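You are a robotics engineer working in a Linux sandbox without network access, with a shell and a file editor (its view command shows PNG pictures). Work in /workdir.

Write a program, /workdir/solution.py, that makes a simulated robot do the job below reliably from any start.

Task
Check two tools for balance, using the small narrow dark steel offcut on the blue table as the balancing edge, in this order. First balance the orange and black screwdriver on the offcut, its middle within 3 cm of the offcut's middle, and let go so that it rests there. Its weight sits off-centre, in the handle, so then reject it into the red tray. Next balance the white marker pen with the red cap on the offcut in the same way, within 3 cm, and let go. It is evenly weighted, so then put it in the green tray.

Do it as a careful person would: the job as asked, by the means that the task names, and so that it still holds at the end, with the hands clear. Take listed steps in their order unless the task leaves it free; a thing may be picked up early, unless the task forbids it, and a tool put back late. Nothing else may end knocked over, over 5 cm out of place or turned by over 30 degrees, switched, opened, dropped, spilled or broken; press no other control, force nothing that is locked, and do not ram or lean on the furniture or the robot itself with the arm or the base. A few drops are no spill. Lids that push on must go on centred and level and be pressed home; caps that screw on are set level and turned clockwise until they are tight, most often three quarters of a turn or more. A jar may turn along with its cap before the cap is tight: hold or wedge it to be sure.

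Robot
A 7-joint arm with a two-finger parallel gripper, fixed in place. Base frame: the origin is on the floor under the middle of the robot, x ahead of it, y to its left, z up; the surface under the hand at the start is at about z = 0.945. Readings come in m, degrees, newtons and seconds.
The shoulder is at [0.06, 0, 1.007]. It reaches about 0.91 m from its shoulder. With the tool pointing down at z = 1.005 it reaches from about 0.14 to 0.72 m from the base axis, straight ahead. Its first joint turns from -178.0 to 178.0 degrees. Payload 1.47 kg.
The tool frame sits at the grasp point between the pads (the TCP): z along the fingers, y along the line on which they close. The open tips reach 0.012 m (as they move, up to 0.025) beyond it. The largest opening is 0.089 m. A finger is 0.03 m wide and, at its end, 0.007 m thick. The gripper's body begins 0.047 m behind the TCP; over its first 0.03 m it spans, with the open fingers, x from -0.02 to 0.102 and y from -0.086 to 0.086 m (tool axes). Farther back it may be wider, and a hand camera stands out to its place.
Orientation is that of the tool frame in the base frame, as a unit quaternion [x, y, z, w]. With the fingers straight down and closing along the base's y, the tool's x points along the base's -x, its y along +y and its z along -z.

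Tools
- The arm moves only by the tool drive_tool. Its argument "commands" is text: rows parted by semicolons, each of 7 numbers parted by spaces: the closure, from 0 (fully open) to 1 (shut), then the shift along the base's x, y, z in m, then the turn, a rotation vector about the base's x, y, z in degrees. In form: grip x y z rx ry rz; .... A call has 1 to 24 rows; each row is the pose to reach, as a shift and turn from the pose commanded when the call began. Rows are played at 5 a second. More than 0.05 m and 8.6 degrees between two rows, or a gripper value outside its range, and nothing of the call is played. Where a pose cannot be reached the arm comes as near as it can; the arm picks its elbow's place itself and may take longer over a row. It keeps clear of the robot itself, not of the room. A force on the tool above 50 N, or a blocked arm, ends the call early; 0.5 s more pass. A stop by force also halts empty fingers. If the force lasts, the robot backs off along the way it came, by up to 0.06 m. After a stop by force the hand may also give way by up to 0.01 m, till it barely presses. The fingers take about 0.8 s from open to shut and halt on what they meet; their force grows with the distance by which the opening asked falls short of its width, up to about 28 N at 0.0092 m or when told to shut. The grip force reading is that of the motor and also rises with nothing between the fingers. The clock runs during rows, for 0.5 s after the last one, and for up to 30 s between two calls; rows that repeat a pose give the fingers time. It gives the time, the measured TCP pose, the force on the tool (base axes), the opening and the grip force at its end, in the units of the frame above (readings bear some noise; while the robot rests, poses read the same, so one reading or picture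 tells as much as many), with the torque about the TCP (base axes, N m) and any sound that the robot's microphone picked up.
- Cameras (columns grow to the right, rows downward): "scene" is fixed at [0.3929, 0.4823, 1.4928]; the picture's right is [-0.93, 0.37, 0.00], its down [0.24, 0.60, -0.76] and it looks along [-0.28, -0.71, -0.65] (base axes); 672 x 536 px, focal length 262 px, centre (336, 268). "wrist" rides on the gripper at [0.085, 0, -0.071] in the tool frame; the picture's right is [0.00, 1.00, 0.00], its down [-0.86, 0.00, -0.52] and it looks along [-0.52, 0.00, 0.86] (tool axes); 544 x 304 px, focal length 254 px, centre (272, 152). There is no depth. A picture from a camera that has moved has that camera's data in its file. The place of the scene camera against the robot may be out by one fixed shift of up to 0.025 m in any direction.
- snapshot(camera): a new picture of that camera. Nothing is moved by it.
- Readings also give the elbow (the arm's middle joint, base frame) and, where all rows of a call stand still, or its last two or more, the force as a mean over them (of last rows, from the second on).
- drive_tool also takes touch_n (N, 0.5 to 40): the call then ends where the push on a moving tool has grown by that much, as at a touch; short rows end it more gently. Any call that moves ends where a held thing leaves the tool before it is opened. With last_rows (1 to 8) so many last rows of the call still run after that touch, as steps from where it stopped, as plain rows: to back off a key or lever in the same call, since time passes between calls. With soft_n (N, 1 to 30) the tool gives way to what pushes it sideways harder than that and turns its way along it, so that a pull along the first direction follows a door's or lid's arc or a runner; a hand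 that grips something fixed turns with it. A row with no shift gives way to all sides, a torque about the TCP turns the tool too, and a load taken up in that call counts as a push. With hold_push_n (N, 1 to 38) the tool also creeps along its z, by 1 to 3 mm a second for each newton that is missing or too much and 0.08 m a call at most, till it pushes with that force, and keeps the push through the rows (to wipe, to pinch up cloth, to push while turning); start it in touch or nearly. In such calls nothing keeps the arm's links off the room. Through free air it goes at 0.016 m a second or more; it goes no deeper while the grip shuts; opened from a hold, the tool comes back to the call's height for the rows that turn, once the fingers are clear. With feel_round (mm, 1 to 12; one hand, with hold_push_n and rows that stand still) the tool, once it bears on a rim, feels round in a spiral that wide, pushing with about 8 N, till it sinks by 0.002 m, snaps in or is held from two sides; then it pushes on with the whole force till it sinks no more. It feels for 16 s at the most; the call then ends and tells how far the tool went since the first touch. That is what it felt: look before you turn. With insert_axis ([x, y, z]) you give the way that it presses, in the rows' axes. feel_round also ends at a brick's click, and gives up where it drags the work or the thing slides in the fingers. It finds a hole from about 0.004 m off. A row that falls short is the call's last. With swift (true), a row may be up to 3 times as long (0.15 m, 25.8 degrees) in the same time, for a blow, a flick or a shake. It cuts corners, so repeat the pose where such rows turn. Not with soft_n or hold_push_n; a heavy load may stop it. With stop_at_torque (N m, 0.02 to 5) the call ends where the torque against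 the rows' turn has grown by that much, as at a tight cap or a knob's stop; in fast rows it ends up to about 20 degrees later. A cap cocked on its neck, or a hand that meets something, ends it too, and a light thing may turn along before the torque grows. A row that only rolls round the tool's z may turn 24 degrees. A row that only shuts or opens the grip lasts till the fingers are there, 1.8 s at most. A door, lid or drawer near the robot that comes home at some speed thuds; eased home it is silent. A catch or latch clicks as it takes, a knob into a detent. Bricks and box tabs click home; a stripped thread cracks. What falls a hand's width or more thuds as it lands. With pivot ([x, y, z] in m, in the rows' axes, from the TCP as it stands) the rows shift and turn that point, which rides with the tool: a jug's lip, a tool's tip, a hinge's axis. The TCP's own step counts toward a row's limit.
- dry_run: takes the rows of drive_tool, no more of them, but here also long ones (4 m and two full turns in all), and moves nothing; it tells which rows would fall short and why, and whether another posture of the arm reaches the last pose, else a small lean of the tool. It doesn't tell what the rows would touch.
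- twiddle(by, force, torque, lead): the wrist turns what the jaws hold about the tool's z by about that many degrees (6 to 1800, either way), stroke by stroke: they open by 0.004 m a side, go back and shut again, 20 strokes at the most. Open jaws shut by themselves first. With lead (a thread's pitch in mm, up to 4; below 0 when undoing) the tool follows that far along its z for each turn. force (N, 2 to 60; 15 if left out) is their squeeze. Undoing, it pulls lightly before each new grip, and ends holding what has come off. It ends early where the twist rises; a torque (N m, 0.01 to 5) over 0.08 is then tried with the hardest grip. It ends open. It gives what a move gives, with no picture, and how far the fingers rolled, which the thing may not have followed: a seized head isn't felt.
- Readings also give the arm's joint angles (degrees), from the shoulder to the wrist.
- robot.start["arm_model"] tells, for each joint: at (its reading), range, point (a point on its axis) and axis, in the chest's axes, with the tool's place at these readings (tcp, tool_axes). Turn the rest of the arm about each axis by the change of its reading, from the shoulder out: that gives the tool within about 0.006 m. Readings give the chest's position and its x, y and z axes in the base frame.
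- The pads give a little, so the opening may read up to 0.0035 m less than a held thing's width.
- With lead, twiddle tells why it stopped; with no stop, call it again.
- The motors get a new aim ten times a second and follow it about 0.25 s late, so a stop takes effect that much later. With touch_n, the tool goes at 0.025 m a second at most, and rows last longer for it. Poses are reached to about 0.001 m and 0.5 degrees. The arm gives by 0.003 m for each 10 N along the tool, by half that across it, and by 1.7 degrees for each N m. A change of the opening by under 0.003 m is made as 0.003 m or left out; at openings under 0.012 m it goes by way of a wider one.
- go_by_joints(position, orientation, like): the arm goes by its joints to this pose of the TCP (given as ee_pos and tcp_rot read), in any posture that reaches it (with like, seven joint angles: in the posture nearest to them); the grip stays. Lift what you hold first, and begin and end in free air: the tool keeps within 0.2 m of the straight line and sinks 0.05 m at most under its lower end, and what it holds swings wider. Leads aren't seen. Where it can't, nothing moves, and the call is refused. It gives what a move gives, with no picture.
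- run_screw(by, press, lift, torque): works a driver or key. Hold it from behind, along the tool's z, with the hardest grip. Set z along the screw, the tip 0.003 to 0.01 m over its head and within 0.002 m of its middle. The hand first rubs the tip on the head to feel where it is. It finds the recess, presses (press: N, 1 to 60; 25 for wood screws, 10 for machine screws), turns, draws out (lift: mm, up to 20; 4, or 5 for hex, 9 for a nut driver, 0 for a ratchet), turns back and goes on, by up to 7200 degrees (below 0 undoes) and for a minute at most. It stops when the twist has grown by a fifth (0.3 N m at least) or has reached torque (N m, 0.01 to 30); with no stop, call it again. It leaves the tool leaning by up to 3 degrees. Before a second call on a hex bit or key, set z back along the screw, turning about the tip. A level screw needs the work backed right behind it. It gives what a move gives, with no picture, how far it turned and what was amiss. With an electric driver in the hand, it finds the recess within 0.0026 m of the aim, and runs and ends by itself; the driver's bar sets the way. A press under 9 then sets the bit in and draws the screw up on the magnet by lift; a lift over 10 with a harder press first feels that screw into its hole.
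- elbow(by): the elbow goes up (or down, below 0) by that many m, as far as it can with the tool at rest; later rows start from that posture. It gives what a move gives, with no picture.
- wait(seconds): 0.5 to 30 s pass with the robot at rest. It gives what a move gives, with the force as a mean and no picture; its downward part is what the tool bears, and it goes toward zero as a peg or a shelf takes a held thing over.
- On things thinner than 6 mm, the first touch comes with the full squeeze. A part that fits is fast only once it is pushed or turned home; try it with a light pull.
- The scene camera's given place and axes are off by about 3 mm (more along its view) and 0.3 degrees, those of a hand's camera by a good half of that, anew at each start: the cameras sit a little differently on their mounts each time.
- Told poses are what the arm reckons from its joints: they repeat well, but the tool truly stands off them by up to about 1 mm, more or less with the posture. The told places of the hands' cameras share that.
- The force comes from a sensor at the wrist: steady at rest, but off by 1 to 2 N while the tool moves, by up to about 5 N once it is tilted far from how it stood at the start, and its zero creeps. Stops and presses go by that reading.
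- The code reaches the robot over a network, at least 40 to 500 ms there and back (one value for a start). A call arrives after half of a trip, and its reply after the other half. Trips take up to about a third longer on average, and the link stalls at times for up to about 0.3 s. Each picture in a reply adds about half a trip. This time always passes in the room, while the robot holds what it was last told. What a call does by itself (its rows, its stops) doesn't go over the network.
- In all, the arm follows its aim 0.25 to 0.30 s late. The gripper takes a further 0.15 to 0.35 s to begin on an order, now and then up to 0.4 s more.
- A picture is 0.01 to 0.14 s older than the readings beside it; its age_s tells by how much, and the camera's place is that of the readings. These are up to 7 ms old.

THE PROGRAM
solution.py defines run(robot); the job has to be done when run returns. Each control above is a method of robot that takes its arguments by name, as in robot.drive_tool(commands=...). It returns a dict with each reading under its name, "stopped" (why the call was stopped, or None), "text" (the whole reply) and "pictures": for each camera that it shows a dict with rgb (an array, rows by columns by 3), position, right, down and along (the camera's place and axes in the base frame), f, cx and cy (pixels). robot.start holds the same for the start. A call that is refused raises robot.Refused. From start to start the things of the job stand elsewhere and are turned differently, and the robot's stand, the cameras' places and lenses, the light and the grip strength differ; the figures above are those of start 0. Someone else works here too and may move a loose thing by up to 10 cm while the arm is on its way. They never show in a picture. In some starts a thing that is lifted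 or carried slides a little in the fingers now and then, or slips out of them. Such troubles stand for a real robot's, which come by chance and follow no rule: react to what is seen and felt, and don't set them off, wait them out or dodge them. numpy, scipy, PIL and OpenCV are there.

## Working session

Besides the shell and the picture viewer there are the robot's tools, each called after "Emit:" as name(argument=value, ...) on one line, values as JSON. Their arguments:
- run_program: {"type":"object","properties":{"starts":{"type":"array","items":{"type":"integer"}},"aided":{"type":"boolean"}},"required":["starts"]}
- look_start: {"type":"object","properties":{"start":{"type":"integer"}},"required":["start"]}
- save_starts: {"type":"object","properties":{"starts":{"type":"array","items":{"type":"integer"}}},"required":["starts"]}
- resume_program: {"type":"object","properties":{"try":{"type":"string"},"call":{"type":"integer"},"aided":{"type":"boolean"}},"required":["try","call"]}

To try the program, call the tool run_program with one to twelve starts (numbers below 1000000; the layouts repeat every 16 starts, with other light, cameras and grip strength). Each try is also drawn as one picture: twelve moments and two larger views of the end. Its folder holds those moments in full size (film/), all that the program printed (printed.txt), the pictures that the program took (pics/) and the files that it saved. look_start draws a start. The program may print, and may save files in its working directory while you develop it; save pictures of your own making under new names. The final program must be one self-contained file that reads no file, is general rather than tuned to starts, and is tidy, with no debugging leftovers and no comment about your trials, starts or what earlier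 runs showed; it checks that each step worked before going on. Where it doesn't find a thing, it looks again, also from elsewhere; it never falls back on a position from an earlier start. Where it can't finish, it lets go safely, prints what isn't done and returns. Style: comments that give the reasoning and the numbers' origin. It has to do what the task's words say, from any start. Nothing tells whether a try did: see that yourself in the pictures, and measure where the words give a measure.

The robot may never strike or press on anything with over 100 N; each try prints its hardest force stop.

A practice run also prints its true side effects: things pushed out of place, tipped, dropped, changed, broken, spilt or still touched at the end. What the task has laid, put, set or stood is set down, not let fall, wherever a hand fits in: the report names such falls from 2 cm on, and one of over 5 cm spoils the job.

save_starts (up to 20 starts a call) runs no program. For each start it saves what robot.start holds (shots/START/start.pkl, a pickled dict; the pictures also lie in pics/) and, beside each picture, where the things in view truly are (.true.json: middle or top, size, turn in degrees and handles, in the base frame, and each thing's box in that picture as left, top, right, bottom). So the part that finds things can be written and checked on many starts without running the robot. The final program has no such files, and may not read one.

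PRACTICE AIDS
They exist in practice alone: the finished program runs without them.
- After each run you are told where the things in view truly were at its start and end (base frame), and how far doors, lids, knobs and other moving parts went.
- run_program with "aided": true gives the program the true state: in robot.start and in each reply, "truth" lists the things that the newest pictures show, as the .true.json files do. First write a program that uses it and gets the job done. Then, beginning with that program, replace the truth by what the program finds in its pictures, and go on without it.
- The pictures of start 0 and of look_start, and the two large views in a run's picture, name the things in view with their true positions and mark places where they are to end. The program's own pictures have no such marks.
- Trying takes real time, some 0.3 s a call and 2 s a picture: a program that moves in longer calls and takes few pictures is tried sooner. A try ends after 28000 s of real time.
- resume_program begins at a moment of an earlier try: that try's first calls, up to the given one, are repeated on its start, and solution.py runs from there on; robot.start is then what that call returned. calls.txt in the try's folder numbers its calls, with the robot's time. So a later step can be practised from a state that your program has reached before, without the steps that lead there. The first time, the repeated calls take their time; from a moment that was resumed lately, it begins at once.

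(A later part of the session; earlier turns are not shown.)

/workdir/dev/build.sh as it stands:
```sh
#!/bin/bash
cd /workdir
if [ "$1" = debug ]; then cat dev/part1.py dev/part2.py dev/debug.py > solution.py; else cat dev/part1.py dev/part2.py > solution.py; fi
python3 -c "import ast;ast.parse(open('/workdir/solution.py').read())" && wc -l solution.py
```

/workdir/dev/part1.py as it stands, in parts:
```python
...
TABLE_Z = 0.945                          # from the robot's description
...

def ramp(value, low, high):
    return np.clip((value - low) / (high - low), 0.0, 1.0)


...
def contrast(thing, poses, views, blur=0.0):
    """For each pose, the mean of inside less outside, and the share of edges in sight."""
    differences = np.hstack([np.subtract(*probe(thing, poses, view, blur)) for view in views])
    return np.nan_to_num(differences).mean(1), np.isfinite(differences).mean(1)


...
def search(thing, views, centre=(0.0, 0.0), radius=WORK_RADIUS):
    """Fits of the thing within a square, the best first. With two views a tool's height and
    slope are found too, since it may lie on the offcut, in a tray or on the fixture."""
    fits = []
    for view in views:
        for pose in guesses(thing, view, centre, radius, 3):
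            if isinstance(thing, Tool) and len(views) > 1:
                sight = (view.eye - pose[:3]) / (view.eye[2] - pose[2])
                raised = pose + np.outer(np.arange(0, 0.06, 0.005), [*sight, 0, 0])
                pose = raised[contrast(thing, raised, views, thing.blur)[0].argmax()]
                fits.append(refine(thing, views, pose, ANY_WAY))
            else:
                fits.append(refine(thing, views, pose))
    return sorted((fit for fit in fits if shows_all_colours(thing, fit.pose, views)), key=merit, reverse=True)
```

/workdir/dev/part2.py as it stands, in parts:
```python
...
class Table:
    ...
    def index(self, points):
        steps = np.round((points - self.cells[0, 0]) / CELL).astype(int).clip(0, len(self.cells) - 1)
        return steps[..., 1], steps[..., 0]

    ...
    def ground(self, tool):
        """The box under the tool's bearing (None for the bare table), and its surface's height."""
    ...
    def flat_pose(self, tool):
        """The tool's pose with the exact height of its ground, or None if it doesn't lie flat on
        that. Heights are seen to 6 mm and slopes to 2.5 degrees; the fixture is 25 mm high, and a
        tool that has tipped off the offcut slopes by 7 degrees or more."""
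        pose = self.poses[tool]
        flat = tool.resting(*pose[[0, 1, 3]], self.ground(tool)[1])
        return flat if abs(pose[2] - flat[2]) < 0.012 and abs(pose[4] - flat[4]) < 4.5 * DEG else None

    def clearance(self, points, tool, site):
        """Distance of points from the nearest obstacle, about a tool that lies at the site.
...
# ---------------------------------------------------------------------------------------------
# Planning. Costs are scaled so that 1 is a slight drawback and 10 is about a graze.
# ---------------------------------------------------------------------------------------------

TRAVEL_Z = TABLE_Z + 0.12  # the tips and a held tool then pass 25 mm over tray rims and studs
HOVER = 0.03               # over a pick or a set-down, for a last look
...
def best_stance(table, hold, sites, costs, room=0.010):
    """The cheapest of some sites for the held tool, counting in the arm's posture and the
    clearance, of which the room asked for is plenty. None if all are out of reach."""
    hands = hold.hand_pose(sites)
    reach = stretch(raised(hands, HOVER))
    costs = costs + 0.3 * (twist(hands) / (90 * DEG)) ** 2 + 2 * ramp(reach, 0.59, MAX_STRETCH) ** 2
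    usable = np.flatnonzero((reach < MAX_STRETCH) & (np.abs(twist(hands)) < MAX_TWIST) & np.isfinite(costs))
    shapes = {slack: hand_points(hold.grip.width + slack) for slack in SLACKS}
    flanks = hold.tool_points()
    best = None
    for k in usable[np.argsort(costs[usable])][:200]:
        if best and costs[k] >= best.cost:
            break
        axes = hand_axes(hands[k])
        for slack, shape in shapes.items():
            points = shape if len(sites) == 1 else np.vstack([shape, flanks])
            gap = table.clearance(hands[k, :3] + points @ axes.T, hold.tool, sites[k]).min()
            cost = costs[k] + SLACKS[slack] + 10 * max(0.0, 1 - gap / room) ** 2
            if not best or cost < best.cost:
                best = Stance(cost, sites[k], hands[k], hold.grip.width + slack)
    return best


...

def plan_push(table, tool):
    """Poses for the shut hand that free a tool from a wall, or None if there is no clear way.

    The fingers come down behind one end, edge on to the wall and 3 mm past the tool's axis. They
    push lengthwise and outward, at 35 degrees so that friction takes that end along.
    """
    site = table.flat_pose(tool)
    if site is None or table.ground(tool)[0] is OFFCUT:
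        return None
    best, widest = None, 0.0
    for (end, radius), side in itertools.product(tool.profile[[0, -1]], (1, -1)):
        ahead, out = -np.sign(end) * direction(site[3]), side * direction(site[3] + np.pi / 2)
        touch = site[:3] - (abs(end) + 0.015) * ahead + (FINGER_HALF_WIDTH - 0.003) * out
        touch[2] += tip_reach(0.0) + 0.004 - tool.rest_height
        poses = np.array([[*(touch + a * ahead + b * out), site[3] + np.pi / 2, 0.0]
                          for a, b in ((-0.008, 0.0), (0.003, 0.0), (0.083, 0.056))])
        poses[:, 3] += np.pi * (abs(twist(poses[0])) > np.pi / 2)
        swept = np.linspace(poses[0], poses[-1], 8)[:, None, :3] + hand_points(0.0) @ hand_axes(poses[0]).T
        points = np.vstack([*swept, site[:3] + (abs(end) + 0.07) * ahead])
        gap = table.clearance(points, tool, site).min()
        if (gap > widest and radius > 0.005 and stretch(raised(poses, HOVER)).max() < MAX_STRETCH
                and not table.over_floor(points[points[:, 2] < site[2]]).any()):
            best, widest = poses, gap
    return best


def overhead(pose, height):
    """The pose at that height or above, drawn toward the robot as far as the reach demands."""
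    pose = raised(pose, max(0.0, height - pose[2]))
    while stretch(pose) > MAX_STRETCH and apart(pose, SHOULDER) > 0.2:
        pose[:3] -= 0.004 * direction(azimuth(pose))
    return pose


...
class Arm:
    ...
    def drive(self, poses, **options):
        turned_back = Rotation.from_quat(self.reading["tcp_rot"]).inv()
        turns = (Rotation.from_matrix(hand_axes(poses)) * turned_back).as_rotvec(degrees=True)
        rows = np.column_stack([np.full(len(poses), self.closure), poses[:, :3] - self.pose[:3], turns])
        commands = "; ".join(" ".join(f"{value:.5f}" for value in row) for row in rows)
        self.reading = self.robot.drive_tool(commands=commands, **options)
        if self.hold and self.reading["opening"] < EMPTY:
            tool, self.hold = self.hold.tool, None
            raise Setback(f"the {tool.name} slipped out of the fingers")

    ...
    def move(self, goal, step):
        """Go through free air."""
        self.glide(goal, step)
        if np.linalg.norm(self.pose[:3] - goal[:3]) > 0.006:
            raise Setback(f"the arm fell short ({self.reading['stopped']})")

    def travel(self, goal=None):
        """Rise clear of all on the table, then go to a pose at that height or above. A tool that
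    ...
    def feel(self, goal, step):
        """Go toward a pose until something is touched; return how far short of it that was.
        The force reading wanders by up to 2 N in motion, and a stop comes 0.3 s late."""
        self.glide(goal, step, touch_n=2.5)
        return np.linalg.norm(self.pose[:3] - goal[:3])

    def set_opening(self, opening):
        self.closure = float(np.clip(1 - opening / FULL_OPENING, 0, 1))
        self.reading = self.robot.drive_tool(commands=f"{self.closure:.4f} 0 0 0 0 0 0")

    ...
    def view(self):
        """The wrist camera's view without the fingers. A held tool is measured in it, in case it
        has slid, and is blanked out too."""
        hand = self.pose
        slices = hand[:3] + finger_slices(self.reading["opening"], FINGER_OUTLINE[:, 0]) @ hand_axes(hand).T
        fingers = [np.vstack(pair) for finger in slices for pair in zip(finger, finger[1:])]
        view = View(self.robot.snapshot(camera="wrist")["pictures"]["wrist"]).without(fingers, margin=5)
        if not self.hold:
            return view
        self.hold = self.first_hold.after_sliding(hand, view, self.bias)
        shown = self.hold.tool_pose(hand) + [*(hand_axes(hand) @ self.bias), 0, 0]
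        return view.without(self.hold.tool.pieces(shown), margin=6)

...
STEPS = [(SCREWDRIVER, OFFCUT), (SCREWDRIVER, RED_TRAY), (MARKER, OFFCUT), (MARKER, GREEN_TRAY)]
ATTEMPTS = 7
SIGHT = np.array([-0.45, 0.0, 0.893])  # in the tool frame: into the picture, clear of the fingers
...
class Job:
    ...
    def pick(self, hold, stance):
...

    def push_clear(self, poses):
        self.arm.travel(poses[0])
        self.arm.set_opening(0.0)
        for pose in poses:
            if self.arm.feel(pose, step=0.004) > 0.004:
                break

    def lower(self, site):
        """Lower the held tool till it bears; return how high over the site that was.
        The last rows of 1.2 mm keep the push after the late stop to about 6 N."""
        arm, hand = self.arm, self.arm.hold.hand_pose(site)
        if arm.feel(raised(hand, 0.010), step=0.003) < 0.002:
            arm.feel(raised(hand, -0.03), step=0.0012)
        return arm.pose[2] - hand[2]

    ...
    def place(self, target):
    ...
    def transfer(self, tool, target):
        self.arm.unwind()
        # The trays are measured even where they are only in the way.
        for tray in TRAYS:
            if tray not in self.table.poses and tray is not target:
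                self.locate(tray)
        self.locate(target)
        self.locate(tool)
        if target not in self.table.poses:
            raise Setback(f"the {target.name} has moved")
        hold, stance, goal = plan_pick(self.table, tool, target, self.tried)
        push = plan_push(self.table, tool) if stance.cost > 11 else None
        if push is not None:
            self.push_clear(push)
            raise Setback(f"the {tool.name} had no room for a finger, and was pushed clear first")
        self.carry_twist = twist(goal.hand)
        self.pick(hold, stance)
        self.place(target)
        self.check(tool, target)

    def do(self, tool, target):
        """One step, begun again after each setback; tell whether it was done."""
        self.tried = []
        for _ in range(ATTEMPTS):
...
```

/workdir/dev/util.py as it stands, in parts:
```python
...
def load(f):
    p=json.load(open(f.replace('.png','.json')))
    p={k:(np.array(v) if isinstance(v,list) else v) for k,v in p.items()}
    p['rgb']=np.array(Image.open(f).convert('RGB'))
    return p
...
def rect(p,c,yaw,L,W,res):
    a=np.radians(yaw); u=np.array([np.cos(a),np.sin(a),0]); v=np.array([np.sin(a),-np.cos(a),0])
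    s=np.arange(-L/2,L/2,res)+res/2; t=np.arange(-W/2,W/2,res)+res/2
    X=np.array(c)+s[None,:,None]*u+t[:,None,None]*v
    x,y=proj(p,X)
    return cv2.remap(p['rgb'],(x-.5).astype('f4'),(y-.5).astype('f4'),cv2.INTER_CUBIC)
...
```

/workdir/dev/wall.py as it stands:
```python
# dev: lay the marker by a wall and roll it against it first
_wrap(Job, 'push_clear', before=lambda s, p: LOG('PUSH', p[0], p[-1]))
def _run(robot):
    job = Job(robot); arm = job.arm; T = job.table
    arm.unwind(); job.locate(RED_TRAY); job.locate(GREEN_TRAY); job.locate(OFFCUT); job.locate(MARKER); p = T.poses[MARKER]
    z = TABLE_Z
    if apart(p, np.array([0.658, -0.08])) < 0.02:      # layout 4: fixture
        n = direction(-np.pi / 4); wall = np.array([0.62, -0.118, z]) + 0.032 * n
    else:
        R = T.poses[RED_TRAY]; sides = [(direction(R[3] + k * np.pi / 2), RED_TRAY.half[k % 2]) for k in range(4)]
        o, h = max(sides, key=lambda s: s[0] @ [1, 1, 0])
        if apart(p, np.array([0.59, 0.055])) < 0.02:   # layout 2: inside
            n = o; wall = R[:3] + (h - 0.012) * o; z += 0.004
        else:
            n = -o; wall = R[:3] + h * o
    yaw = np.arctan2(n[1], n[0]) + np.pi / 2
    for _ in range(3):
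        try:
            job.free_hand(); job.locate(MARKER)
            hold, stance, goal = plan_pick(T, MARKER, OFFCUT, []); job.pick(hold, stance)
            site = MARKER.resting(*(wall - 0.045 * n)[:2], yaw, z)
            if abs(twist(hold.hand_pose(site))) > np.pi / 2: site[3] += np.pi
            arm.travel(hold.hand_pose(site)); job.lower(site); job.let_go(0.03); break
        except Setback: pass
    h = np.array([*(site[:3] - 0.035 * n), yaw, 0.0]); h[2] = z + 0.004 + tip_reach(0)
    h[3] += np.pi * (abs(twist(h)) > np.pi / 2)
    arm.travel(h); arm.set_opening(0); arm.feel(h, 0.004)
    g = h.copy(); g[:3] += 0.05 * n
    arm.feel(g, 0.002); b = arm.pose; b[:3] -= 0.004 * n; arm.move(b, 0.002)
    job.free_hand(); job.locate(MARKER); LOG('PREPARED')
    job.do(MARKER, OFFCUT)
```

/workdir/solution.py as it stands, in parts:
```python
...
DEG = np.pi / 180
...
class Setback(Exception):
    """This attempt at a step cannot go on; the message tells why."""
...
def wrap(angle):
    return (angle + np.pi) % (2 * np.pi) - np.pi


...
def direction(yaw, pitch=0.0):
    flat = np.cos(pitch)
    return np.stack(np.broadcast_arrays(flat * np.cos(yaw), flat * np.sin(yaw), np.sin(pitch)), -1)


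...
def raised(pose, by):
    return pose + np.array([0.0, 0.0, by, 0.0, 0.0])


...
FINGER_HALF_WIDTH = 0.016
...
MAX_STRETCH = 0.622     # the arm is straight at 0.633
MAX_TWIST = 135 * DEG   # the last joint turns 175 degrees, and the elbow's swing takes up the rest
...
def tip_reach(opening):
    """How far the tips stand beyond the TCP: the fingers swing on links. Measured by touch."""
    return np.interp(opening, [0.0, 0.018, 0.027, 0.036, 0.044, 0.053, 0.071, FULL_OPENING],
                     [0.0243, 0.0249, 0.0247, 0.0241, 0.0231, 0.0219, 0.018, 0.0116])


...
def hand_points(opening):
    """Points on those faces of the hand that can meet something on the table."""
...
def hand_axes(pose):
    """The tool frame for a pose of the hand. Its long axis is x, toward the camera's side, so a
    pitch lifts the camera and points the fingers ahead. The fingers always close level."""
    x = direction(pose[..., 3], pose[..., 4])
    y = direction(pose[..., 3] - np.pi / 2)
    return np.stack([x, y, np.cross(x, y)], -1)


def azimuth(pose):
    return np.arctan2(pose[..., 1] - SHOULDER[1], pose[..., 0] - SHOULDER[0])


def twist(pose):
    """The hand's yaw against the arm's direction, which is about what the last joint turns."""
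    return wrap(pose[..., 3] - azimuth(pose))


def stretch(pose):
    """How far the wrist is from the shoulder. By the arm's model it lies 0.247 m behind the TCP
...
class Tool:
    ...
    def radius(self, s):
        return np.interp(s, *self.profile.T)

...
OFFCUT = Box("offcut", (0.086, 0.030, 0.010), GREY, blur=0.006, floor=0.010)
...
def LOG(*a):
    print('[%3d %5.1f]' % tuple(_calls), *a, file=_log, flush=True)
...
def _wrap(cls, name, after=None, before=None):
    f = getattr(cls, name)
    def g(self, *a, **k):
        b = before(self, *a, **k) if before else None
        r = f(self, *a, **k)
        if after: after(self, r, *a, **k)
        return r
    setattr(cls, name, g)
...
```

```bash
cd /workdir; python3 - <<'E'
import sys,glob; sys.path.insert(0,'dev')
from util import *
import re
snaps=[int(l.split()[0]) for l in open('runs/015_start2/calls.txt') if 'snapshot' in l]
files=sorted(f for f in glob.glob('runs/015_start2/pics/*.png') if '/000_' not in f)
f=files[snaps.index(62)]; p=load(f)
a=rect(p,[0.278,-0.315,0.949],-36,0.32,0.26,0.0006); b=rect(p,[0.278,-0.315,1.005],-36,0.32,0.26,0.0006)
for im in (a,b):
    h,w=im.shape[:2]; cv2.rectangle(im,(int(w/2-0.14/0.0006),int(h/2-0.11/0.0006)),(int(w/2+0.14/0.0006),int(h/2+0.11/0.0006)),(255,255,0),1)
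Image.fromarray(np.hstack([a,b])).save('/tmp/h.png')
E
```

```text
(no output)
```

View /tmp/h.png

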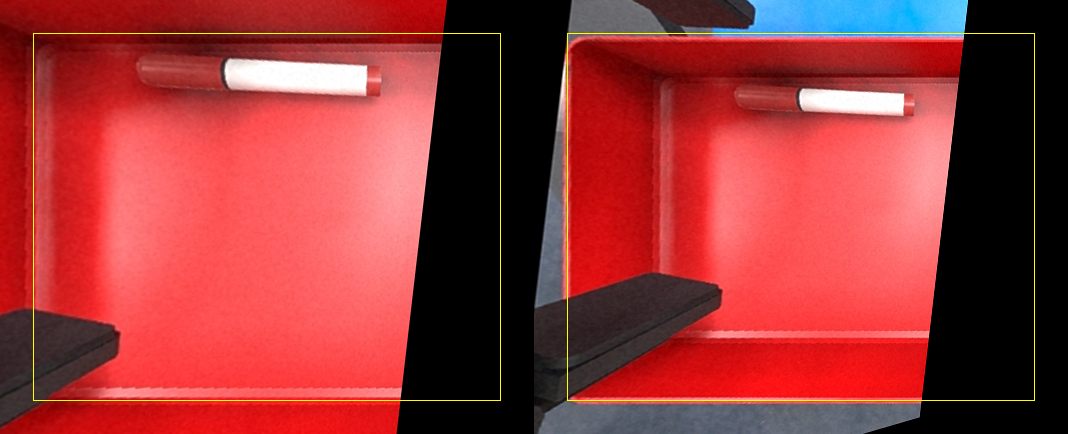

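```bash
cd /workdir; python3 - <<'E'
s=open('dev/part2.py').read()
a=s.index('def plan_push'); b=s.index('def overhead')
s=s[:a]+'''def plan_stroke(table, tool):
    """Where the shut fingertips, edge on to a wall, can press on a tool that lies along it, and
    the shift that then rolls the tool out. None if the tips don't fit in."""
    site = table.flat_pose(tool)
    if site is None or table.ground(tool)[0] is OFFCUT:
        return None
    middle = site[:3] + tool.balance_at * direction(site[3], site[4])
    wall = min(site[3] + np.array([90, -90]) * DEG,
               key=lambda yaw: table.clearance(middle + 0.025 * direction(yaw), tool, site))
    sign = 1 if abs(wrap(wall - azimuth(site))) < MAX_TWIST else -1
    # The farther the tips stand past the tool's top, the farther it rolls before they run off it.
    for past, lean in itertools.product((0.012, 0.008, 0.005, 0.003), np.array([0, 10, 20]) * DEG):
        hand = np.array([*middle, wall + np.arccos(sign), sign * lean])
        axes = hand_axes(hand)
        hand[:3] -= axes @ [sign * (FINGER_HALF_WIDTH - past), 0, tip_reach(0) + tool.radius(tool.balance_at)]
        gap = table.clearance(hand[:3] + hand_points(0.0) @ axes.T, tool, site).min()
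        if gap > 0.002 and stretch(raised(hand, HOVER)) < MAX_STRETCH:
            # It rolls as far on the table as on the tips, so the hand goes between their slopes.
            return hand, np.array([*(-0.045 * direction(wall, lean / 2)), 0, 0])
    return None


'''+s[b:]
a=s.index('    def push_clear'); b=s.index('    def lower')
s=s[:a]+'''    def roll_out(self, hand, shift):
        """Each stroke doubles the gap, so three make room for a finger. Where the tips touch more
        than 3 mm too high they are on the wall; 1.2 mm past the touch they press with 4 N."""
        arm = self.arm
        arm.travel(hand)
        arm.set_opening(0.0)
        for _ in range(3):
            if (arm.feel(raised(hand, 0.012), step=0.005) > 0.004
                    or not 0.001 < arm.feel(raised(hand, -0.004), step=0.0012) < 0.007):
                break
            pressed = raised(arm.pose, -0.0012)
            arm.move(pressed, step=0.001)
            arm.move(pressed + shift, step=0.003)
            arm.move(raised(hand + shift, 0.02), step=0.005)

'''+s[b:]
a=s.index('        push = plan_push'); b=s.index('        self.carry_twist = twist(goal')
s=s[:a]+'''        stroke = plan_stroke(self.table, tool) if stance.cost > 11 else None
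        if stroke:
            self.roll_out(*stroke)
            raise Setback(f"the {tool.name} had to be rolled out from a wall first")
'''+s[b:]
open('dev/part2.py','w').write(s)
t=open('dev/wall.py').read().replace("_wrap(Job, 'push_clear', before=lambda s, p: LOG('PUSH', p[0], p[-1]))","_wrap(Job, 'roll_out', before=lambda s, p, q: LOG('PUSH', p, q))").replace("g[:3] += 0.05 * n","g[:3] += 0.062 * n")
open('dev/wall.py','w').write(t)
E
dev/build.sh debug; cat dev/wall.py >> solution.py
```

```text
1144 solution.py
```

Emit:
run_program(starts=[20,2,16], aided=true)

```text
start 20: the program ran to its end; ended at 357 s after 185 calls; force stops 0; side effects: none; picture: runs/016_start20/film.png
truly, at the start (base frame, m): cross screwdriver middle [0.725, 0.211, 0.96], turned -135.0 degrees; steel offcut middle [0.461, -0.018, 0.95], turned 95.0 degrees; red scrap tray middle [0.243, -0.328, 0.975], turned -49.0 degrees; marker pen middle [0.658, -0.08, 0.954], turned -135.0 degrees; green finished work tray middle [0.565, -0.604, 0.965], turned 153.0 degrees; flange nut middle [0.634, -0.322, 0.99], turned -135.0 degrees; flange nut middle [0.704, -0.393, 0.99], turned -135.0 degrees; clamp bar middle [0.767, -0.189, 0.978], turned -135.0 degrees; steel coupon middle [0.775, -0.198, 0.971], turned -135.0 degrees
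truly, at the end (base frame, m): cross screwdriver middle [0.725, 0.211, 0.96], turned -135.0 degrees; steel offcut middle [0.461, -0.018, 0.95], turned 95.0 degrees; red scrap tray middle [0.243, -0.328, 0.975], turned -49.0 degrees; marker pen middle [0.617, -0.121, 0.953], turned -137.0 degrees; green finished work tray middle [0.565, -0.604, 0.965], turned 153.0 degrees; clamp bar middle [0.767, -0.189, 0.978], turned -135.0 degrees; steel clamping fixture middle [0.802, -0.225, 0.976], turned -135.0 degrees; steel coupon middle [0.828, -0.251, 0.971], turned -135.0 degrees; clamp bar middle [0.837, -0.26, 0.978], turned -135.0 degrees; flange nut middle [0.899, -0.056, 0.99], turned -135.0 degrees; flange nut middle [0.97, -0.127, 0.99], turned -135.0 degrees
marker pen to offcut: the marker pen had to be rolled out from a wall first
marker pen to offcut: the marker pen had to be rolled out from a wall first
marker pen to offcut: the marker pen had to be rolled out from a wall first
marker pen to offcut: the marker pen had to be rolled out from a wall first
marker pen to offcut: the marker pen had to be rolled out from a wall first
marker pen to offcut: the marker pen had to be rolled out from a wall first
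marker pen to offcut: the marker pen had to be rolled out from a wall first

start 2: the program ran to its end; ended at 202 s after 120 calls; force stops 0; side effects: none; picture: runs/016_start2/film.png
truly, at the start (base frame, m): cross screwdriver middle [0.747, 0.182, 0.96], turned -135.0 degrees; steel offcut middle [0.469, -0.182, 0.95], turned 0.0 degrees; red scrap tray middle [0.278, -0.315, 0.975], turned -36.0 degrees; marker pen middle [0.59, 0.055, 0.954], turned -135.0 degrees; green finished work tray middle [0.535, -0.539, 0.965], turned -33.0 degrees; flange nut middle [0.669, -0.287, 0.99], turned -135.0 degrees; flange nut middle [0.74, -0.358, 0.99], turned -135.0 degrees
truly, at the end (base frame, m): cross screwdriver middle [0.747, 0.182, 0.96], turned -135.0 degrees; steel offcut middle [0.469, -0.182, 0.95], turned 0.0 degrees; red scrap tray middle [0.278, -0.315, 0.975], turned -36.0 degrees; marker pen middle [0.466, -0.181, 0.962], turned 100.0 degrees; green finished work tray middle [0.535, -0.539, 0.965], turned -33.0 degrees; flange nut middle [0.669, -0.287, 0.99], turned -135.0 degrees; clamp bar middle [0.802, -0.154, 0.978], turned -135.0 degrees; steel coupon middle [0.811, -0.163, 0.971], turned -135.0 degrees; flange nut middle [0.74, -0.358, 0.99], turned -135.0 degrees; steel clamping fixture middle [0.837, -0.189, 0.976], turned -135.0 degrees; steel coupon middle [0.864, -0.216, 0.971], turned -135.0 degrees; clamp bar middle [0.873, -0.225, 0.978], turned -135.0 degrees
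marker pen to offcut: the marker pen had to be rolled out from a wall first

start 16: the program ran to its end; ended at 385 s after 184 calls; force stops 0; side effects: none; picture: runs/016_start16/film.png
truly, at the start (base frame, m): cross screwdriver middle [0.48, -0.154, 0.96], turned -135.0 degrees; steel offcut middle [0.453, 0.006, 0.95], turned -2.0 degrees; red scrap tray middle [0.246, -0.338, 0.975], turned 29.0 degrees; marker pen middle [0.658, 0.19, 0.954], turned -135.0 degrees; green finished work tray middle [0.497, -0.578, 0.965], turned -92.0 degrees; flange nut middle [0.598, -0.287, 0.99], turned -135.0 degrees; clamp bar middle [0.731, -0.154, 0.978], turned -135.0 degrees; steel coupon middle [0.74, -0.163, 0.971], turned -135.0 degrees
truly, at the end (base frame, m): cross screwdriver middle [0.477, -0.147, 0.96], turned -135.0 degrees; steel offcut middle [0.453, 0.006, 0.95], turned -2.0 degrees; red scrap tray middle [0.275, -0.348, 0.975], turned 30.0 degrees; marker pen middle [0.453, 0.008, 0.963], turned 99.0 degrees; green finished work tray middle [0.497, -0.578, 0.965], turned -92.0 degrees; flange nut middle [0.598, -0.287, 0.99], turned -135.0 degrees; clamp bar middle [0.731, -0.154, 0.978], turned -135.0 degrees; steel coupon middle [0.74, -0.163, 0.971], turned -135.0 degrees; steel clamping fixture middle [0.767, -0.189, 0.976], turned -135.0 degrees; flange nut middle [0.669, -0.358, 0.99], turned -135.0 degrees; steel coupon middle [0.793, -0.216, 0.971], turned -135.0 degrees; clamp bar middle [0.802, -0.225, 0.978], turned -135.0 degrees; flange nut middle [0.864, -0.021, 0.99], turned -135.0 degrees
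marker pen to offcut: the marker pen had to be rolled out from a wall first
marker pen to offcut: the marker pen had to be rolled out from a wall first
marker pen to offcut: the marker pen had to be rolled out from a wall first
marker pen to offcut: the marker pen had to be rolled out from a wall first
marker pen to offcut: the marker pen had to be rolled out from a wall first
```

```bash
cd /workdir; for s in 20 2 16; do sed -n '/PREPARED/,$p' runs/016_start$s/log.txt | grep -e 'located marker' -e PREP -e plan -e PUSH -e stop -e SETB -e CHECK -e TRUTH -e Error| sed 's/stopped in.* z/z/' | cut -c1-120; done
```

```text
[ 51 101.5] PREPARED
[ 62 116.4] located marker pen (0.635 -0.134 0.9536 yaw -135 pitch 0.3) err along -3.0 lat -0.3 z -0.4 yaw -0.3 (tilt 18
[ 62 116.4] PUSH [ 0.632 -0.131  0.987  5.492  0.   ] [-0.032  0.032 -0.     0.     0.   ]
[ 66 129.1]   stop: z 0.9883 F [-0.2, 0.4, -0.2]
[ 71 141.1]   stop: z 0.9943 F [-0.3, 0.2, 0.6]
[ 71 141.1] SETBACK the marker pen had to be rolled out from a wall first
[ 83 157.2] located marker pen (0.635 -0.134 0.9537 yaw -135 pitch 0.7) err along -3.1 lat -0.1 z -0.3 yaw -0.3 (tilt 18
[ 83 157.2] PUSH [ 0.632 -0.131  0.987  5.492  0.   ] [-0.032  0.032 -0.     0.     0.   ]
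[ 87 169.2]   stop: z 0.9946 F [0.0, 0.4, 0.5]
[ 87 169.2] SETBACK the marker pen had to be rolled out from a wall first
[ 99 185.2] located marker pen (0.635 -0.134 0.9535 yaw -135 pitch 0.6) err along -3.0 lat -0.2 z -0.5 yaw -0.3 (tilt 18
[ 99 185.2] PUSH [ 0.632 -0.131  0.987  5.492  0.   ] [-0.032  0.032 -0.     0.     0.   ]
[103 196.8]   stop: z 0.9945 F [0.0, 0.3, 0.4]
[103 196.8] SETBACK the marker pen had to be rolled out from a wall first
[115 212.9] located marker pen (0.635 -0.134 0.9534 yaw -135 pitch 0.3) err along -3.0 lat -0.4 z -0.6 yaw -0.3 (tilt 18
[115 212.9] PUSH [ 0.632 -0.131  0.987  5.492  0.   ] [-0.032  0.032 -0.     0.     0.   ]
[119 224.7]   stop: z 0.9944 F [0.2, 0.3, 0.5]
[119 224.7] SETBACK the marker pen had to be rolled out from a wall first
[131 240.6] located marker pen (0.635 -0.134 0.9543 yaw -135 pitch 1.0) err along -2.8 lat -0.2 z 0.3 yaw -0.3 (tilt 18.
[131 240.6] PUSH [ 0.632 -0.131  0.987  5.492  0.   ] [-0.032  0.032 -0.     0.     0.   ]
[135 251.9]   stop: z 0.9943 F [-0.3, 0.5, 0.4]
[135 251.9] SETBACK the marker pen had to be rolled out from a wall first
[147 268.0] located marker pen (0.635 -0.134 0.9536 yaw -135 pitch 0.8) err along -2.9 lat -0.3 z -0.4 yaw -0.4 (tilt 18
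[147 268.0] PUSH [ 0.632 -0.131  0.987  5.491  0.   ] [-0.032  0.032 -0.     0.     0.   ]
[151 280.9]   stop: z 0.9863 F [-0.1, 0.1, 0.7]
[156 293.0]   stop: z 0.9944 F [-0.5, 0.3, 0.8]
[156 293.0] SETBACK the marker pen had to be rolled out from a wall first
[168 309.1] located marker pen (0.629 -0.128 0.9535 yaw -136 pitch 0.2) err along -3.0 lat 0.2 z 0.5 yaw -0.7 (tilt 36.0
[168 309.1] PUSH [ 0.622 -0.121  0.986  5.486  0.175] [-0.031  0.032 -0.004  0.     0.   ]
[172 321.9]   stop: z 0.9851 F [-0.2, 0.4, 0.7]
[177 336.0]   stop: z 0.9838 F [-0.6, 0.0, 0.8]
[182 349.6]   stop: z 0.9846 F [-0.4, 0.2, 0.5]
[185 356.5] SETBACK the marker pen had to be rolled out from a wall first
[ 51  89.5] PREPARED
[ 62 100.9] located marker pen (0.335 -0.239 0.9576 yaw 141 pitch -1.7) err along 1.1 lat 1.8 z 0.6 yaw -1.8 (tilt 54.0)
[ 62 100.9] PUSH [ 0.327 -0.249  0.989  0.893  0.175] [-0.028 -0.035 -0.004  0.     0.   ]
[ 66 114.2]   stop: z 0.9884 F [0.0, 0.3, 0.5]
[ 71 125.9]   stop: z 0.9904 F [-0.4, 0.1, 0.3]
[ 76 137.7]   stop: z 0.9884 F [0.5, 0.1, 0.1]
[ 79 143.9] SETBACK the marker pen had to be rolled out from a wall first
[ 91 158.3] located marker pen (0.286 -0.299 0.9582 yaw 142 pitch -1.0) err along 0.9 lat 0.1 z 1.2 yaw -0.4 (tilt 145.0
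[ 91 158.3] plan grip 0.000 sign -1 lean 0 cost 0.0 open 0.0360 (0.286 -0.299 0.9767 yaw -38 pitch 0.0) gap 25.7
[111 189.8]   stop: z 0.9828 F [0.8, -0.2, 0.3]
[120 201.9] located marker pen (0.465 -0.183 0.9632 yaw 100 pitch -0.5) err along -1.4 lat 1.5 z 1.2 yaw 0.1 (tilt 144.0
[120 201.9] CHECK ok marker pen offcut est off 2.0 true off 3.2 z 0.9620 tilt 144.0
[ 52 108.1] PREPARED
[ 63 126.3] located marker pen (0.391 -0.252 0.9554 yaw 119 pitch 0.7) err along -1.6 lat -0.1 z 0.4 yaw 0.2 (tilt 126.0
[ 63 126.3] PUSH [ 0.394 -0.25   0.987  3.651  0.   ] [ 0.039  0.022 -0.     0.     0.   ]
[ 66 137.5]   stop: z 1.0293 F [-0.2, 0.4, 1.1]
[ 66 137.5] SETBACK the marker pen had to be rolled out from a wall first
[ 78 157.1] located marker pen (0.391 -0.252 0.9558 yaw 119 pitch 0.3) err along -1.7 lat -0.1 z 0.8 yaw 0.2 (tilt 125.0
[ 78 157.1] PUSH [ 0.394 -0.25   0.987  3.651  0.   ] [ 0.039  0.022 -0.     0.     0.   ]
[ 81 169.1]   stop: z 1.0293 F [0.1, 0.2, 0.9]
[ 81 169.1] SETBACK the marker pen had to be rolled out from a wall first
[ 93 188.0] located marker pen (0.391 -0.252 0.9556 yaw 119 pitch 0.4) err along -1.9 lat -0.3 z 0.6 yaw 0.1 (tilt 125.0
[ 93 188.0] PUSH [ 0.395 -0.251  0.987  3.649  0.   ] [ 0.039  0.022 -0.     0.     0.   ]
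[ 96 199.2]   stop: z 1.0293 F [-0.2, 0.2, 0.6]
[ 96 199.2] SETBACK the marker pen had to be rolled out from a wall first
[108 217.9] located marker pen (0.391 -0.252 0.9553 yaw 119 pitch 0.7) err along -1.7 lat -0.3 z 0.3 yaw 0.1 (tilt 125.0
[108 217.9] PUSH [ 0.403 -0.246  0.985  3.65   0.175] [ 0.039  0.022 -0.004  0.     0.   ]
[112 233.8]   stop: z 0.9846 F [-0.1, 0.9, 0.5]
[117 246.5]   stop: z 0.9871 F [-0.3, 0.8, 0.5]
[122 259.3]   stop: z 0.9880 F [-0.2, 0.7, 0.3]
[122 259.3] SETBACK the marker pen had to be rolled out from a wall first
[134 280.0] located marker pen (0.409 -0.242 0.9566 yaw 119 pitch 0.8) err along -2.0 lat 1.5 z 2.6 yaw -0.0 (tilt 14.0)
[134 280.0] PUSH [ 0.412 -0.241  0.987  3.647  0.   ] [ 0.039  0.022 -0.     0.     0.   ]
[138 296.1]   stop: z 0.9863 F [-0.2, 0.4, 0.5]
[143 309.6]   stop: z 0.9911 F [0.0, 0.4, -0.1]
[143 309.6] SETBACK the marker pen had to be rolled out from a wall first
[155 329.0] located marker pen (0.421 -0.234 0.9598 yaw 122 pitch 3.4) err along -1.9 lat -0.5 z 1.8 yaw 0.2 (tilt 158.0
[155 329.0] plan grip 0.000 sign -1 lean 0 cost 5.1 open 0.0300 (0.421 -0.234 0.9727 yaw -58 pitch 0.0) gap 3.2
[160 342.5]   stop: z 0.9740 F [0.5, 0.4, 0.6]
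[175 368.3]   stop: z 0.9805 F [-0.1, 0.5, 0.4]
[184 384.2] located marker pen (0.454 0.007 0.9652 yaw 99 pitch -0.6) err along -0.9 lat -1.4 z 2.2 yaw -0.3 (tilt 162.0
[184 384.2] CHECK ok marker pen offcut est off 2.0 true off 2.0 z 0.9630 tilt 162.0
```

```bash
cd /workdir; python3 - <<'E'
s=open('dev/part2.py').read()
a=s.index('def plan_stroke'); b=s.index('def overhead')
s=s[:a]+'''def plan_stroke(table, tool):
    """Where the shut fingertips, edge on to a wall, can press on a tool that lies along it, and
    the way in which they then roll it out. None if it doesn't lie so or is out of reach."""
    site = table.flat_pose(tool)
    if site is None or table.ground(tool)[0] is OFFCUT:
        return None
    middle, radius = site[:3] + tool.balance_at * direction(*site[3:]), tool.radius(tool.balance_at)
    wall = min(site[3] + np.array([90, -90]) * DEG,
               key=lambda yaw: table.clearance(middle + 0.03 * direction(yaw), tool, site))
    sign = 1 if abs(wrap(wall - azimuth(site))) < MAX_TWIST else -1
    for lean in np.array([0, 10, 20]) * DEG:
        # The wall is a radius or more beyond the tool's axis; the tips keep 4 mm short of that.
        hand = np.array([*middle, wall + np.arccos(sign), sign * lean])
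        hand[:3] -= hand_axes(hand) @ [sign * (FINGER_HALF_WIDTH + 0.004 - radius), 0, tip_reach(0) + radius]
        if stretch(raised(hand, HOVER)) < MAX_STRETCH:
            # The tool rolls as far on the tips as on the table, so the way halves their slopes.
            return hand, np.array([*-direction(wall, lean / 2), 0, 0])
    return None


'''+s[b:]
a=s.index('    def roll_out'); b=s.index('    def lower')
s=s[:a]+'''    def roll_out(self, hand, way):
        """Roll a tool 26 mm out from a wall. It goes half as far as the tips, which must not run
        off its top, so the strokes start short. 1 mm past the touch they press with 3 N."""
        arm = self.arm
        arm.travel(hand)
        arm.set_opening(0.0)
        for length in (0.008, 0.015, 0.03):
            if (arm.feel(raised(hand, 0.012), step=0.005) > 0.004
                    or not 0.001 < arm.feel(raised(hand, -0.004), step=0.0012) < 0.009):
                break  # on the wall's top, or beside the tool
            pressed = raised(arm.pose, -0.001)
            arm.move(pressed, step=0.001)
            arm.move(pressed + length * way, step=0.002)
            arm.move(raised(arm.pose, 0.012), step=0.004)

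'''+s[b:]
open('dev/part2.py','w').write(s)
E
dev/build.sh debug; cat dev/wall.py >> solution.py
```

```text
1142 solution.py
```

Emit:
run_program(starts=[20,36,9], aided=true)

```text
start 20: the program ran to its end; ended at 231 s after 120 calls; force stops 0; side effects: none; picture: runs/017_start20/film.png
truly, at the start (base frame, m): cross screwdriver middle [0.725, 0.211, 0.96], turned -135.0 degrees; steel offcut middle [0.461, -0.018, 0.95], turned 95.0 degrees; red scrap tray middle [0.243, -0.328, 0.975], turned -49.0 degrees; marker pen middle [0.658, -0.08, 0.954], turned -135.0 degrees; green finished work tray middle [0.565, -0.604, 0.965], turned 153.0 degrees; flange nut middle [0.634, -0.322, 0.99], turned -135.0 degrees; flange nut middle [0.704, -0.393, 0.99], turned -135.0 degrees; clamp bar middle [0.767, -0.189, 0.978], turned -135.0 degrees; steel coupon middle [0.775, -0.198, 0.971], turned -135.0 degrees
truly, at the end (base frame, m): cross screwdriver middle [0.725, 0.211, 0.96], turned -135.0 degrees; steel offcut middle [0.461, -0.018, 0.95], turned 95.0 degrees; red scrap tray middle [0.243, -0.328, 0.975], turned -49.0 degrees; marker pen middle [0.457, -0.018, 0.962], turned -174.0 degrees; green finished work tray middle [0.565, -0.604, 0.965], turned 153.0 degrees; flange nut middle [0.634, -0.322, 0.99], turned -135.0 degrees; clamp bar middle [0.767, -0.189, 0.978], turned -135.0 degrees; steel clamping fixture middle [0.802, -0.225, 0.976], turned -135.0 degrees; flange nut middle [0.704, -0.393, 0.99], turned -135.0 degrees; steel coupon middle [0.828, -0.251, 0.971], turned -135.0 degrees; clamp bar middle [0.837, -0.26, 0.978], turned -135.0 degrees
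marker pen to offcut: the marker pen had to be rolled out from a wall first

start 36: the program ran to its end; ended at 267 s after 163 calls; force stops 0; side effects: none; picture: runs/017_start36/film.png
truly, at the start (base frame, m): cross screwdriver middle [0.725, 0.211, 0.96], turned -135.0 degrees; steel offcut middle [0.461, -0.018, 0.95], turned 95.0 degrees; red scrap tray middle [0.243, -0.328, 0.975], turned -49.0 degrees; marker pen middle [0.658, -0.08, 0.954], turned -135.0 degrees; green finished work tray middle [0.565, -0.604, 0.965], turned 153.0 degrees; flange nut middle [0.634, -0.322, 0.99], turned -135.0 degrees
truly, at the end (base frame, m): cross screwdriver middle [0.725, 0.211, 0.96], turned -135.0 degrees; steel offcut middle [0.461, -0.018, 0.95], turned 95.0 degrees; red scrap tray middle [0.243, -0.328, 0.975], turned -49.0 degrees; marker pen middle [0.455, -0.016, 0.963], turned -175.0 degrees; green finished work tray middle [0.565, -0.604, 0.965], turned 153.0 degrees; clamp bar middle [0.767, -0.189, 0.978], turned -135.0 degrees; flange nut middle [0.634, -0.322, 0.99], turned -135.0 degrees; steel coupon middle [0.775, -0.198, 0.971], turned -135.0 degrees
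marker pen to offcut: the marker pen had to be rolled out from a wall first
marker pen to offcut: the marker pen had to be rolled out from a wall first

start 9: the program ran to its end; ended at 292 s after 175 calls; force stops 0; side effects: none; picture: runs/017_start9/film.png
truly, at the start (base frame, m): cross screwdriver middle [0.774, 0.066, 0.96], turned -135.0 degrees; steel offcut middle [0.45, -0.095, 0.95], turned 173.0 degrees; red scrap tray middle [0.296, -0.289, 0.975], turned 40.0 degrees; marker pen middle [0.638, 0.013, 0.954], turned -135.0 degrees; green finished work tray middle [0.508, -0.539, 0.965], turned 151.0 degrees; flange nut middle [0.634, -0.322, 0.99], turned -135.0 degrees
truly, at the end (base frame, m): cross screwdriver middle [0.774, 0.066, 0.96], turned -135.0 degrees; steel offcut middle [0.45, -0.095, 0.95], turned 173.0 degrees; red scrap tray middle [0.285, -0.299, 0.975], turned 40.0 degrees; marker pen middle [0.449, -0.093, 0.964], turned 94.0 degrees; green finished work tray middle [0.508, -0.539, 0.965], turned 151.0 degrees; flange nut middle [0.634, -0.322, 0.99], turned -135.0 degrees; clamp bar middle [0.767, -0.189, 0.978], turned -135.0 degrees; steel coupon middle [0.775, -0.198, 0.971], turned -135.0 degrees; flange nut middle [0.704, -0.393, 0.99], turned -135.0 degrees; steel clamping fixture middle [0.802, -0.225, 0.976], turned -135.0 degrees; steel coupon middle [0.828, -0.251, 0.971], turned -135.0 degrees; clamp bar middle [0.837, -0.26, 0.978], turned -135.0 degrees
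marker pen to offcut: the marker pen had to be rolled out from a wall first
marker pen to offcut: the marker pen had to be rolled out from a wall first
marker pen to offcut: the marker pen had to be rolled out from a wall first
```

```bash
cd /workdir; for s in 20 36 9; do sed -n '/PREPARED/,$p' runs/017_start$s/log.txt | grep -e 'located marker' -e PREP -e plan -e stop -e SETB -e CHECK -e TRUTH -e Error| sed 's/stopped in.* z/z/' | cut -c1-100; done
```

```text
[ 51 103.5] PREPARED
[ 62 119.9] located marker pen (0.635 -0.134 0.9534 yaw -135 pitch 0.4) err along -3.8 lat -0.6 z -1
[ 66 133.9]   stop: z 0.9864 F [0.1, 0.2, 0.5]
[ 71 143.8]   stop: z 0.9864 F [0.1, 0.4, 0.9]
[ 76 155.2]   stop: z 0.9863 F [0.0, 0.2, 0.4]
[ 79 162.1] SETBACK the marker pen had to be rolled out from a wall first
[ 91 179.8] located marker pen (0.614 -0.113 0.9531 yaw -138 pitch -0.6) err along -3.1 lat -2.0 z 0
[ 91 179.8] plan grip 0.000 sign -1 lean 0 cost 0.9 open 0.0300 (0.614 -0.113 0.9727 yaw 42 pitch 0.
[111 217.4]   stop: z 0.9822 F [-0.2, 0.6, 0.6]
[120 230.8] located marker pen (0.457 -0.014 0.9622 yaw -174 pitch -0.6) err along -0.9 lat -3.6 z 0
[120 230.8] CHECK ok marker pen offcut est off 3.7 true off 4.0 z 0.9620 tilt 144.0
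[ 65 111.5] PREPARED
[ 76 123.6] located marker pen (0.635 -0.133 0.9526 yaw -135 pitch 0.3) err along -4.0 lat -1.8 z -1
[ 80 135.5]   stop: z 0.9861 F [0.2, 0.2, 0.5]
[ 85 144.0]   stop: z 0.9860 F [0.1, 0.1, 0.9]
[ 90 153.2]   stop: z 0.9863 F [-0.2, 0.0, 1.0]
[ 93 159.5] SETBACK the marker pen had to be rolled out from a wall first
[105 173.3] located marker pen (0.629 -0.127 0.9518 yaw -136 pitch -0.3) err along -3.5 lat -0.6 z -
[109 185.1]   stop: z 0.9864 F [0.2, -0.1, 1.2]
[114 193.7]   stop: z 0.9864 F [0.1, -0.1, 1.1]
[119 202.9]   stop: z 0.9878 F [0.1, 0.0, 0.6]
[122 209.0] SETBACK the marker pen had to be rolled out from a wall first
[134 222.7] located marker pen (0.613 -0.109 0.9536 yaw -137 pitch -0.0) err along -4.2 lat -3.7 z -
[134 222.7] plan grip 0.000 sign -1 lean 0 cost 0.4 open 0.0360 (0.613 -0.109 0.9727 yaw 43 pitch 0.
[154 255.2]   stop: z 0.9823 F [-0.1, -0.2, 0.8]
[163 266.6] located marker pen (0.456 -0.010 0.9628 yaw -174 pitch 0.0) err along -1.2 lat -5.6 z -0
[163 266.6] CHECK ok marker pen offcut est off 5.8 true off 6.3 z 0.9630 tilt 180.0
[ 51  88.7] PREPARED
[ 62  99.2] located marker pen (0.397 -0.201 0.9543 yaw 129 pitch 0.7) err along 1.4 lat 1.9 z 0.3 y
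[ 66 113.0]   stop: z 0.9864 F [-0.2, 0.2, 0.6]
[ 71 121.3]   stop: z 0.9862 F [0.0, -0.2, 0.8]
[ 76 130.7]   stop: z 0.9863 F [-0.4, 0.4, 0.5]
[ 79 136.7] SETBACK the marker pen had to be rolled out from a wall first
[ 91 150.8] located marker pen (0.403 -0.195 0.9544 yaw 130 pitch -0.7) err along 1.2 lat 1.9 z 1.4 
[ 95 164.7]   stop: z 0.9863 F [-0.2, -0.1, 0.6]
[100 173.3]   stop: z 0.9852 F [-0.4, 0.1, 0.4]
[105 182.7]   stop: z 0.9865 F [-0.1, 0.4, 0.5]
[108 188.9] SETBACK the marker pen had to be rolled out from a wall first
[120 203.0] located marker pen (0.402 -0.195 0.9543 yaw 129 pitch -0.4) err along 1.2 lat 1.8 z 1.3 
[124 216.9]   stop: z 0.9864 F [-0.3, 0.0, 0.3]
[129 225.2]   stop: z 0.9864 F [-0.3, 0.2, 0.4]
[134 234.4] SETBACK the marker pen had to be rolled out from a wall first
[146 248.3] located marker pen (0.442 -0.164 0.9545 yaw 126 pitch 0.3) err along 1.2 lat 2.1 z 0.5 y
[146 248.3] plan grip 0.000 sign -1 lean 0 cost 0.0 open 0.0360 (0.442 -0.164 0.9727 yaw -54 pitch 0
[166 279.3]   stop: z 0.9823 F [-0.2, 0.2, 0.5]
[175 292.2] located marker pen (0.446 -0.093 0.9640 yaw 94 pitch -0.4) err along -0.0 lat 2.9 z 0.0 
[175 292.2] CHECK ok marker pen offcut est off 1.2 true off 2.2 z 0.9640 tilt 0.0
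```

```bash
cd /workdir; python3 - <<'E'
s=open('dev/part1.py').read()
s=s.replace('''def ramp(value''','''class Slip(Setback):
    """The held tool has left the fingers."""


def ramp(value''',1)
s=s.replace('''                raised = pose + np.outer(np.arange(0, 0.06, 0.005), [*sight, 0, 0])
                pose = raised[contrast(thing, raised, views, thing.blur)[0].argmax()]''','''                higher = pose + np.outer(np.arange(0, 0.06, 0.005), [*sight, 0, 0])
                pose = higher[contrast(thing, higher, views, thing.blur)[0].argmax()]''')
open('dev/part1.py','w').write(s)
s=open('dev/part2.py').read()
s=s.replace('raise Setback(f"the {tool.name} slipped out','raise Slip(f"the {tool.name} slipped out')
s=s.replace('''        self.pick(hold, stance)
        self.place(target)
''','''        try:
            self.pick(hold, stance)
            self.place(target)
        except Slip:
            self.hints[tool] = self.arm.pose[:3]  # a move ends where the tool leaves the hand
            raise
''')
s=s.replace("for length in (0.008, 0.015, 0.03):","for length in (0.005, 0.010, 0.018, 0.030):").replace("Roll a tool 26 mm out","Roll a tool 30 mm out")
s=s.replace("ATTEMPTS = 7","ATTEMPTS = 9  # a step may meet a moved thing, several slips and a wall, one after another")
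s=s.replace('''        stroke = plan_stroke(self.table, tool) if stance.cost > 11 else None
''','''        stroke = plan_stroke(self.table, tool) if stance.cost > GRAZE else None
''')
s=s.replace('''# Planning. Costs are scaled so that 1 is a slight drawback and 10 is about a graze.''','''# Planning. Costs are scaled so that 1 is a slight drawback.''')
s=s.replace('''TRAVEL_Z = TABLE_Z + 0.12''','''GRAZE = 11                 # the cost of no clearance at all
TRAVEL_Z = TABLE_Z + 0.12''',1)
s=s.replace("SLACKS[slack] + 10 * max(0.0, 1 - gap / room) ** 2","SLACKS[slack] + GRAZE * max(0.0, 1 - gap / room) ** 2")
open('dev/part2.py','w').write(s)
E
dev/build.sh debug; awk 'length>100' dev/part1.py dev/part2.py | wc -l;  awk 'length>110 {print FILENAME":"FNR": "length}' dev/part1.py dev/part2.py; python3 -m pyflakes dev/part1.py 2>&1 | head -3
```

```text
1151 solution.py
35
dev/part2.py:28: 111
dev/part2.py:77: 114
dev/part2.py:175: 112
dev/part2.py:215: 111
dev/part2.py:368: 113
dev/part2.py:481: 116
python3.13: No module named pyflakes
```

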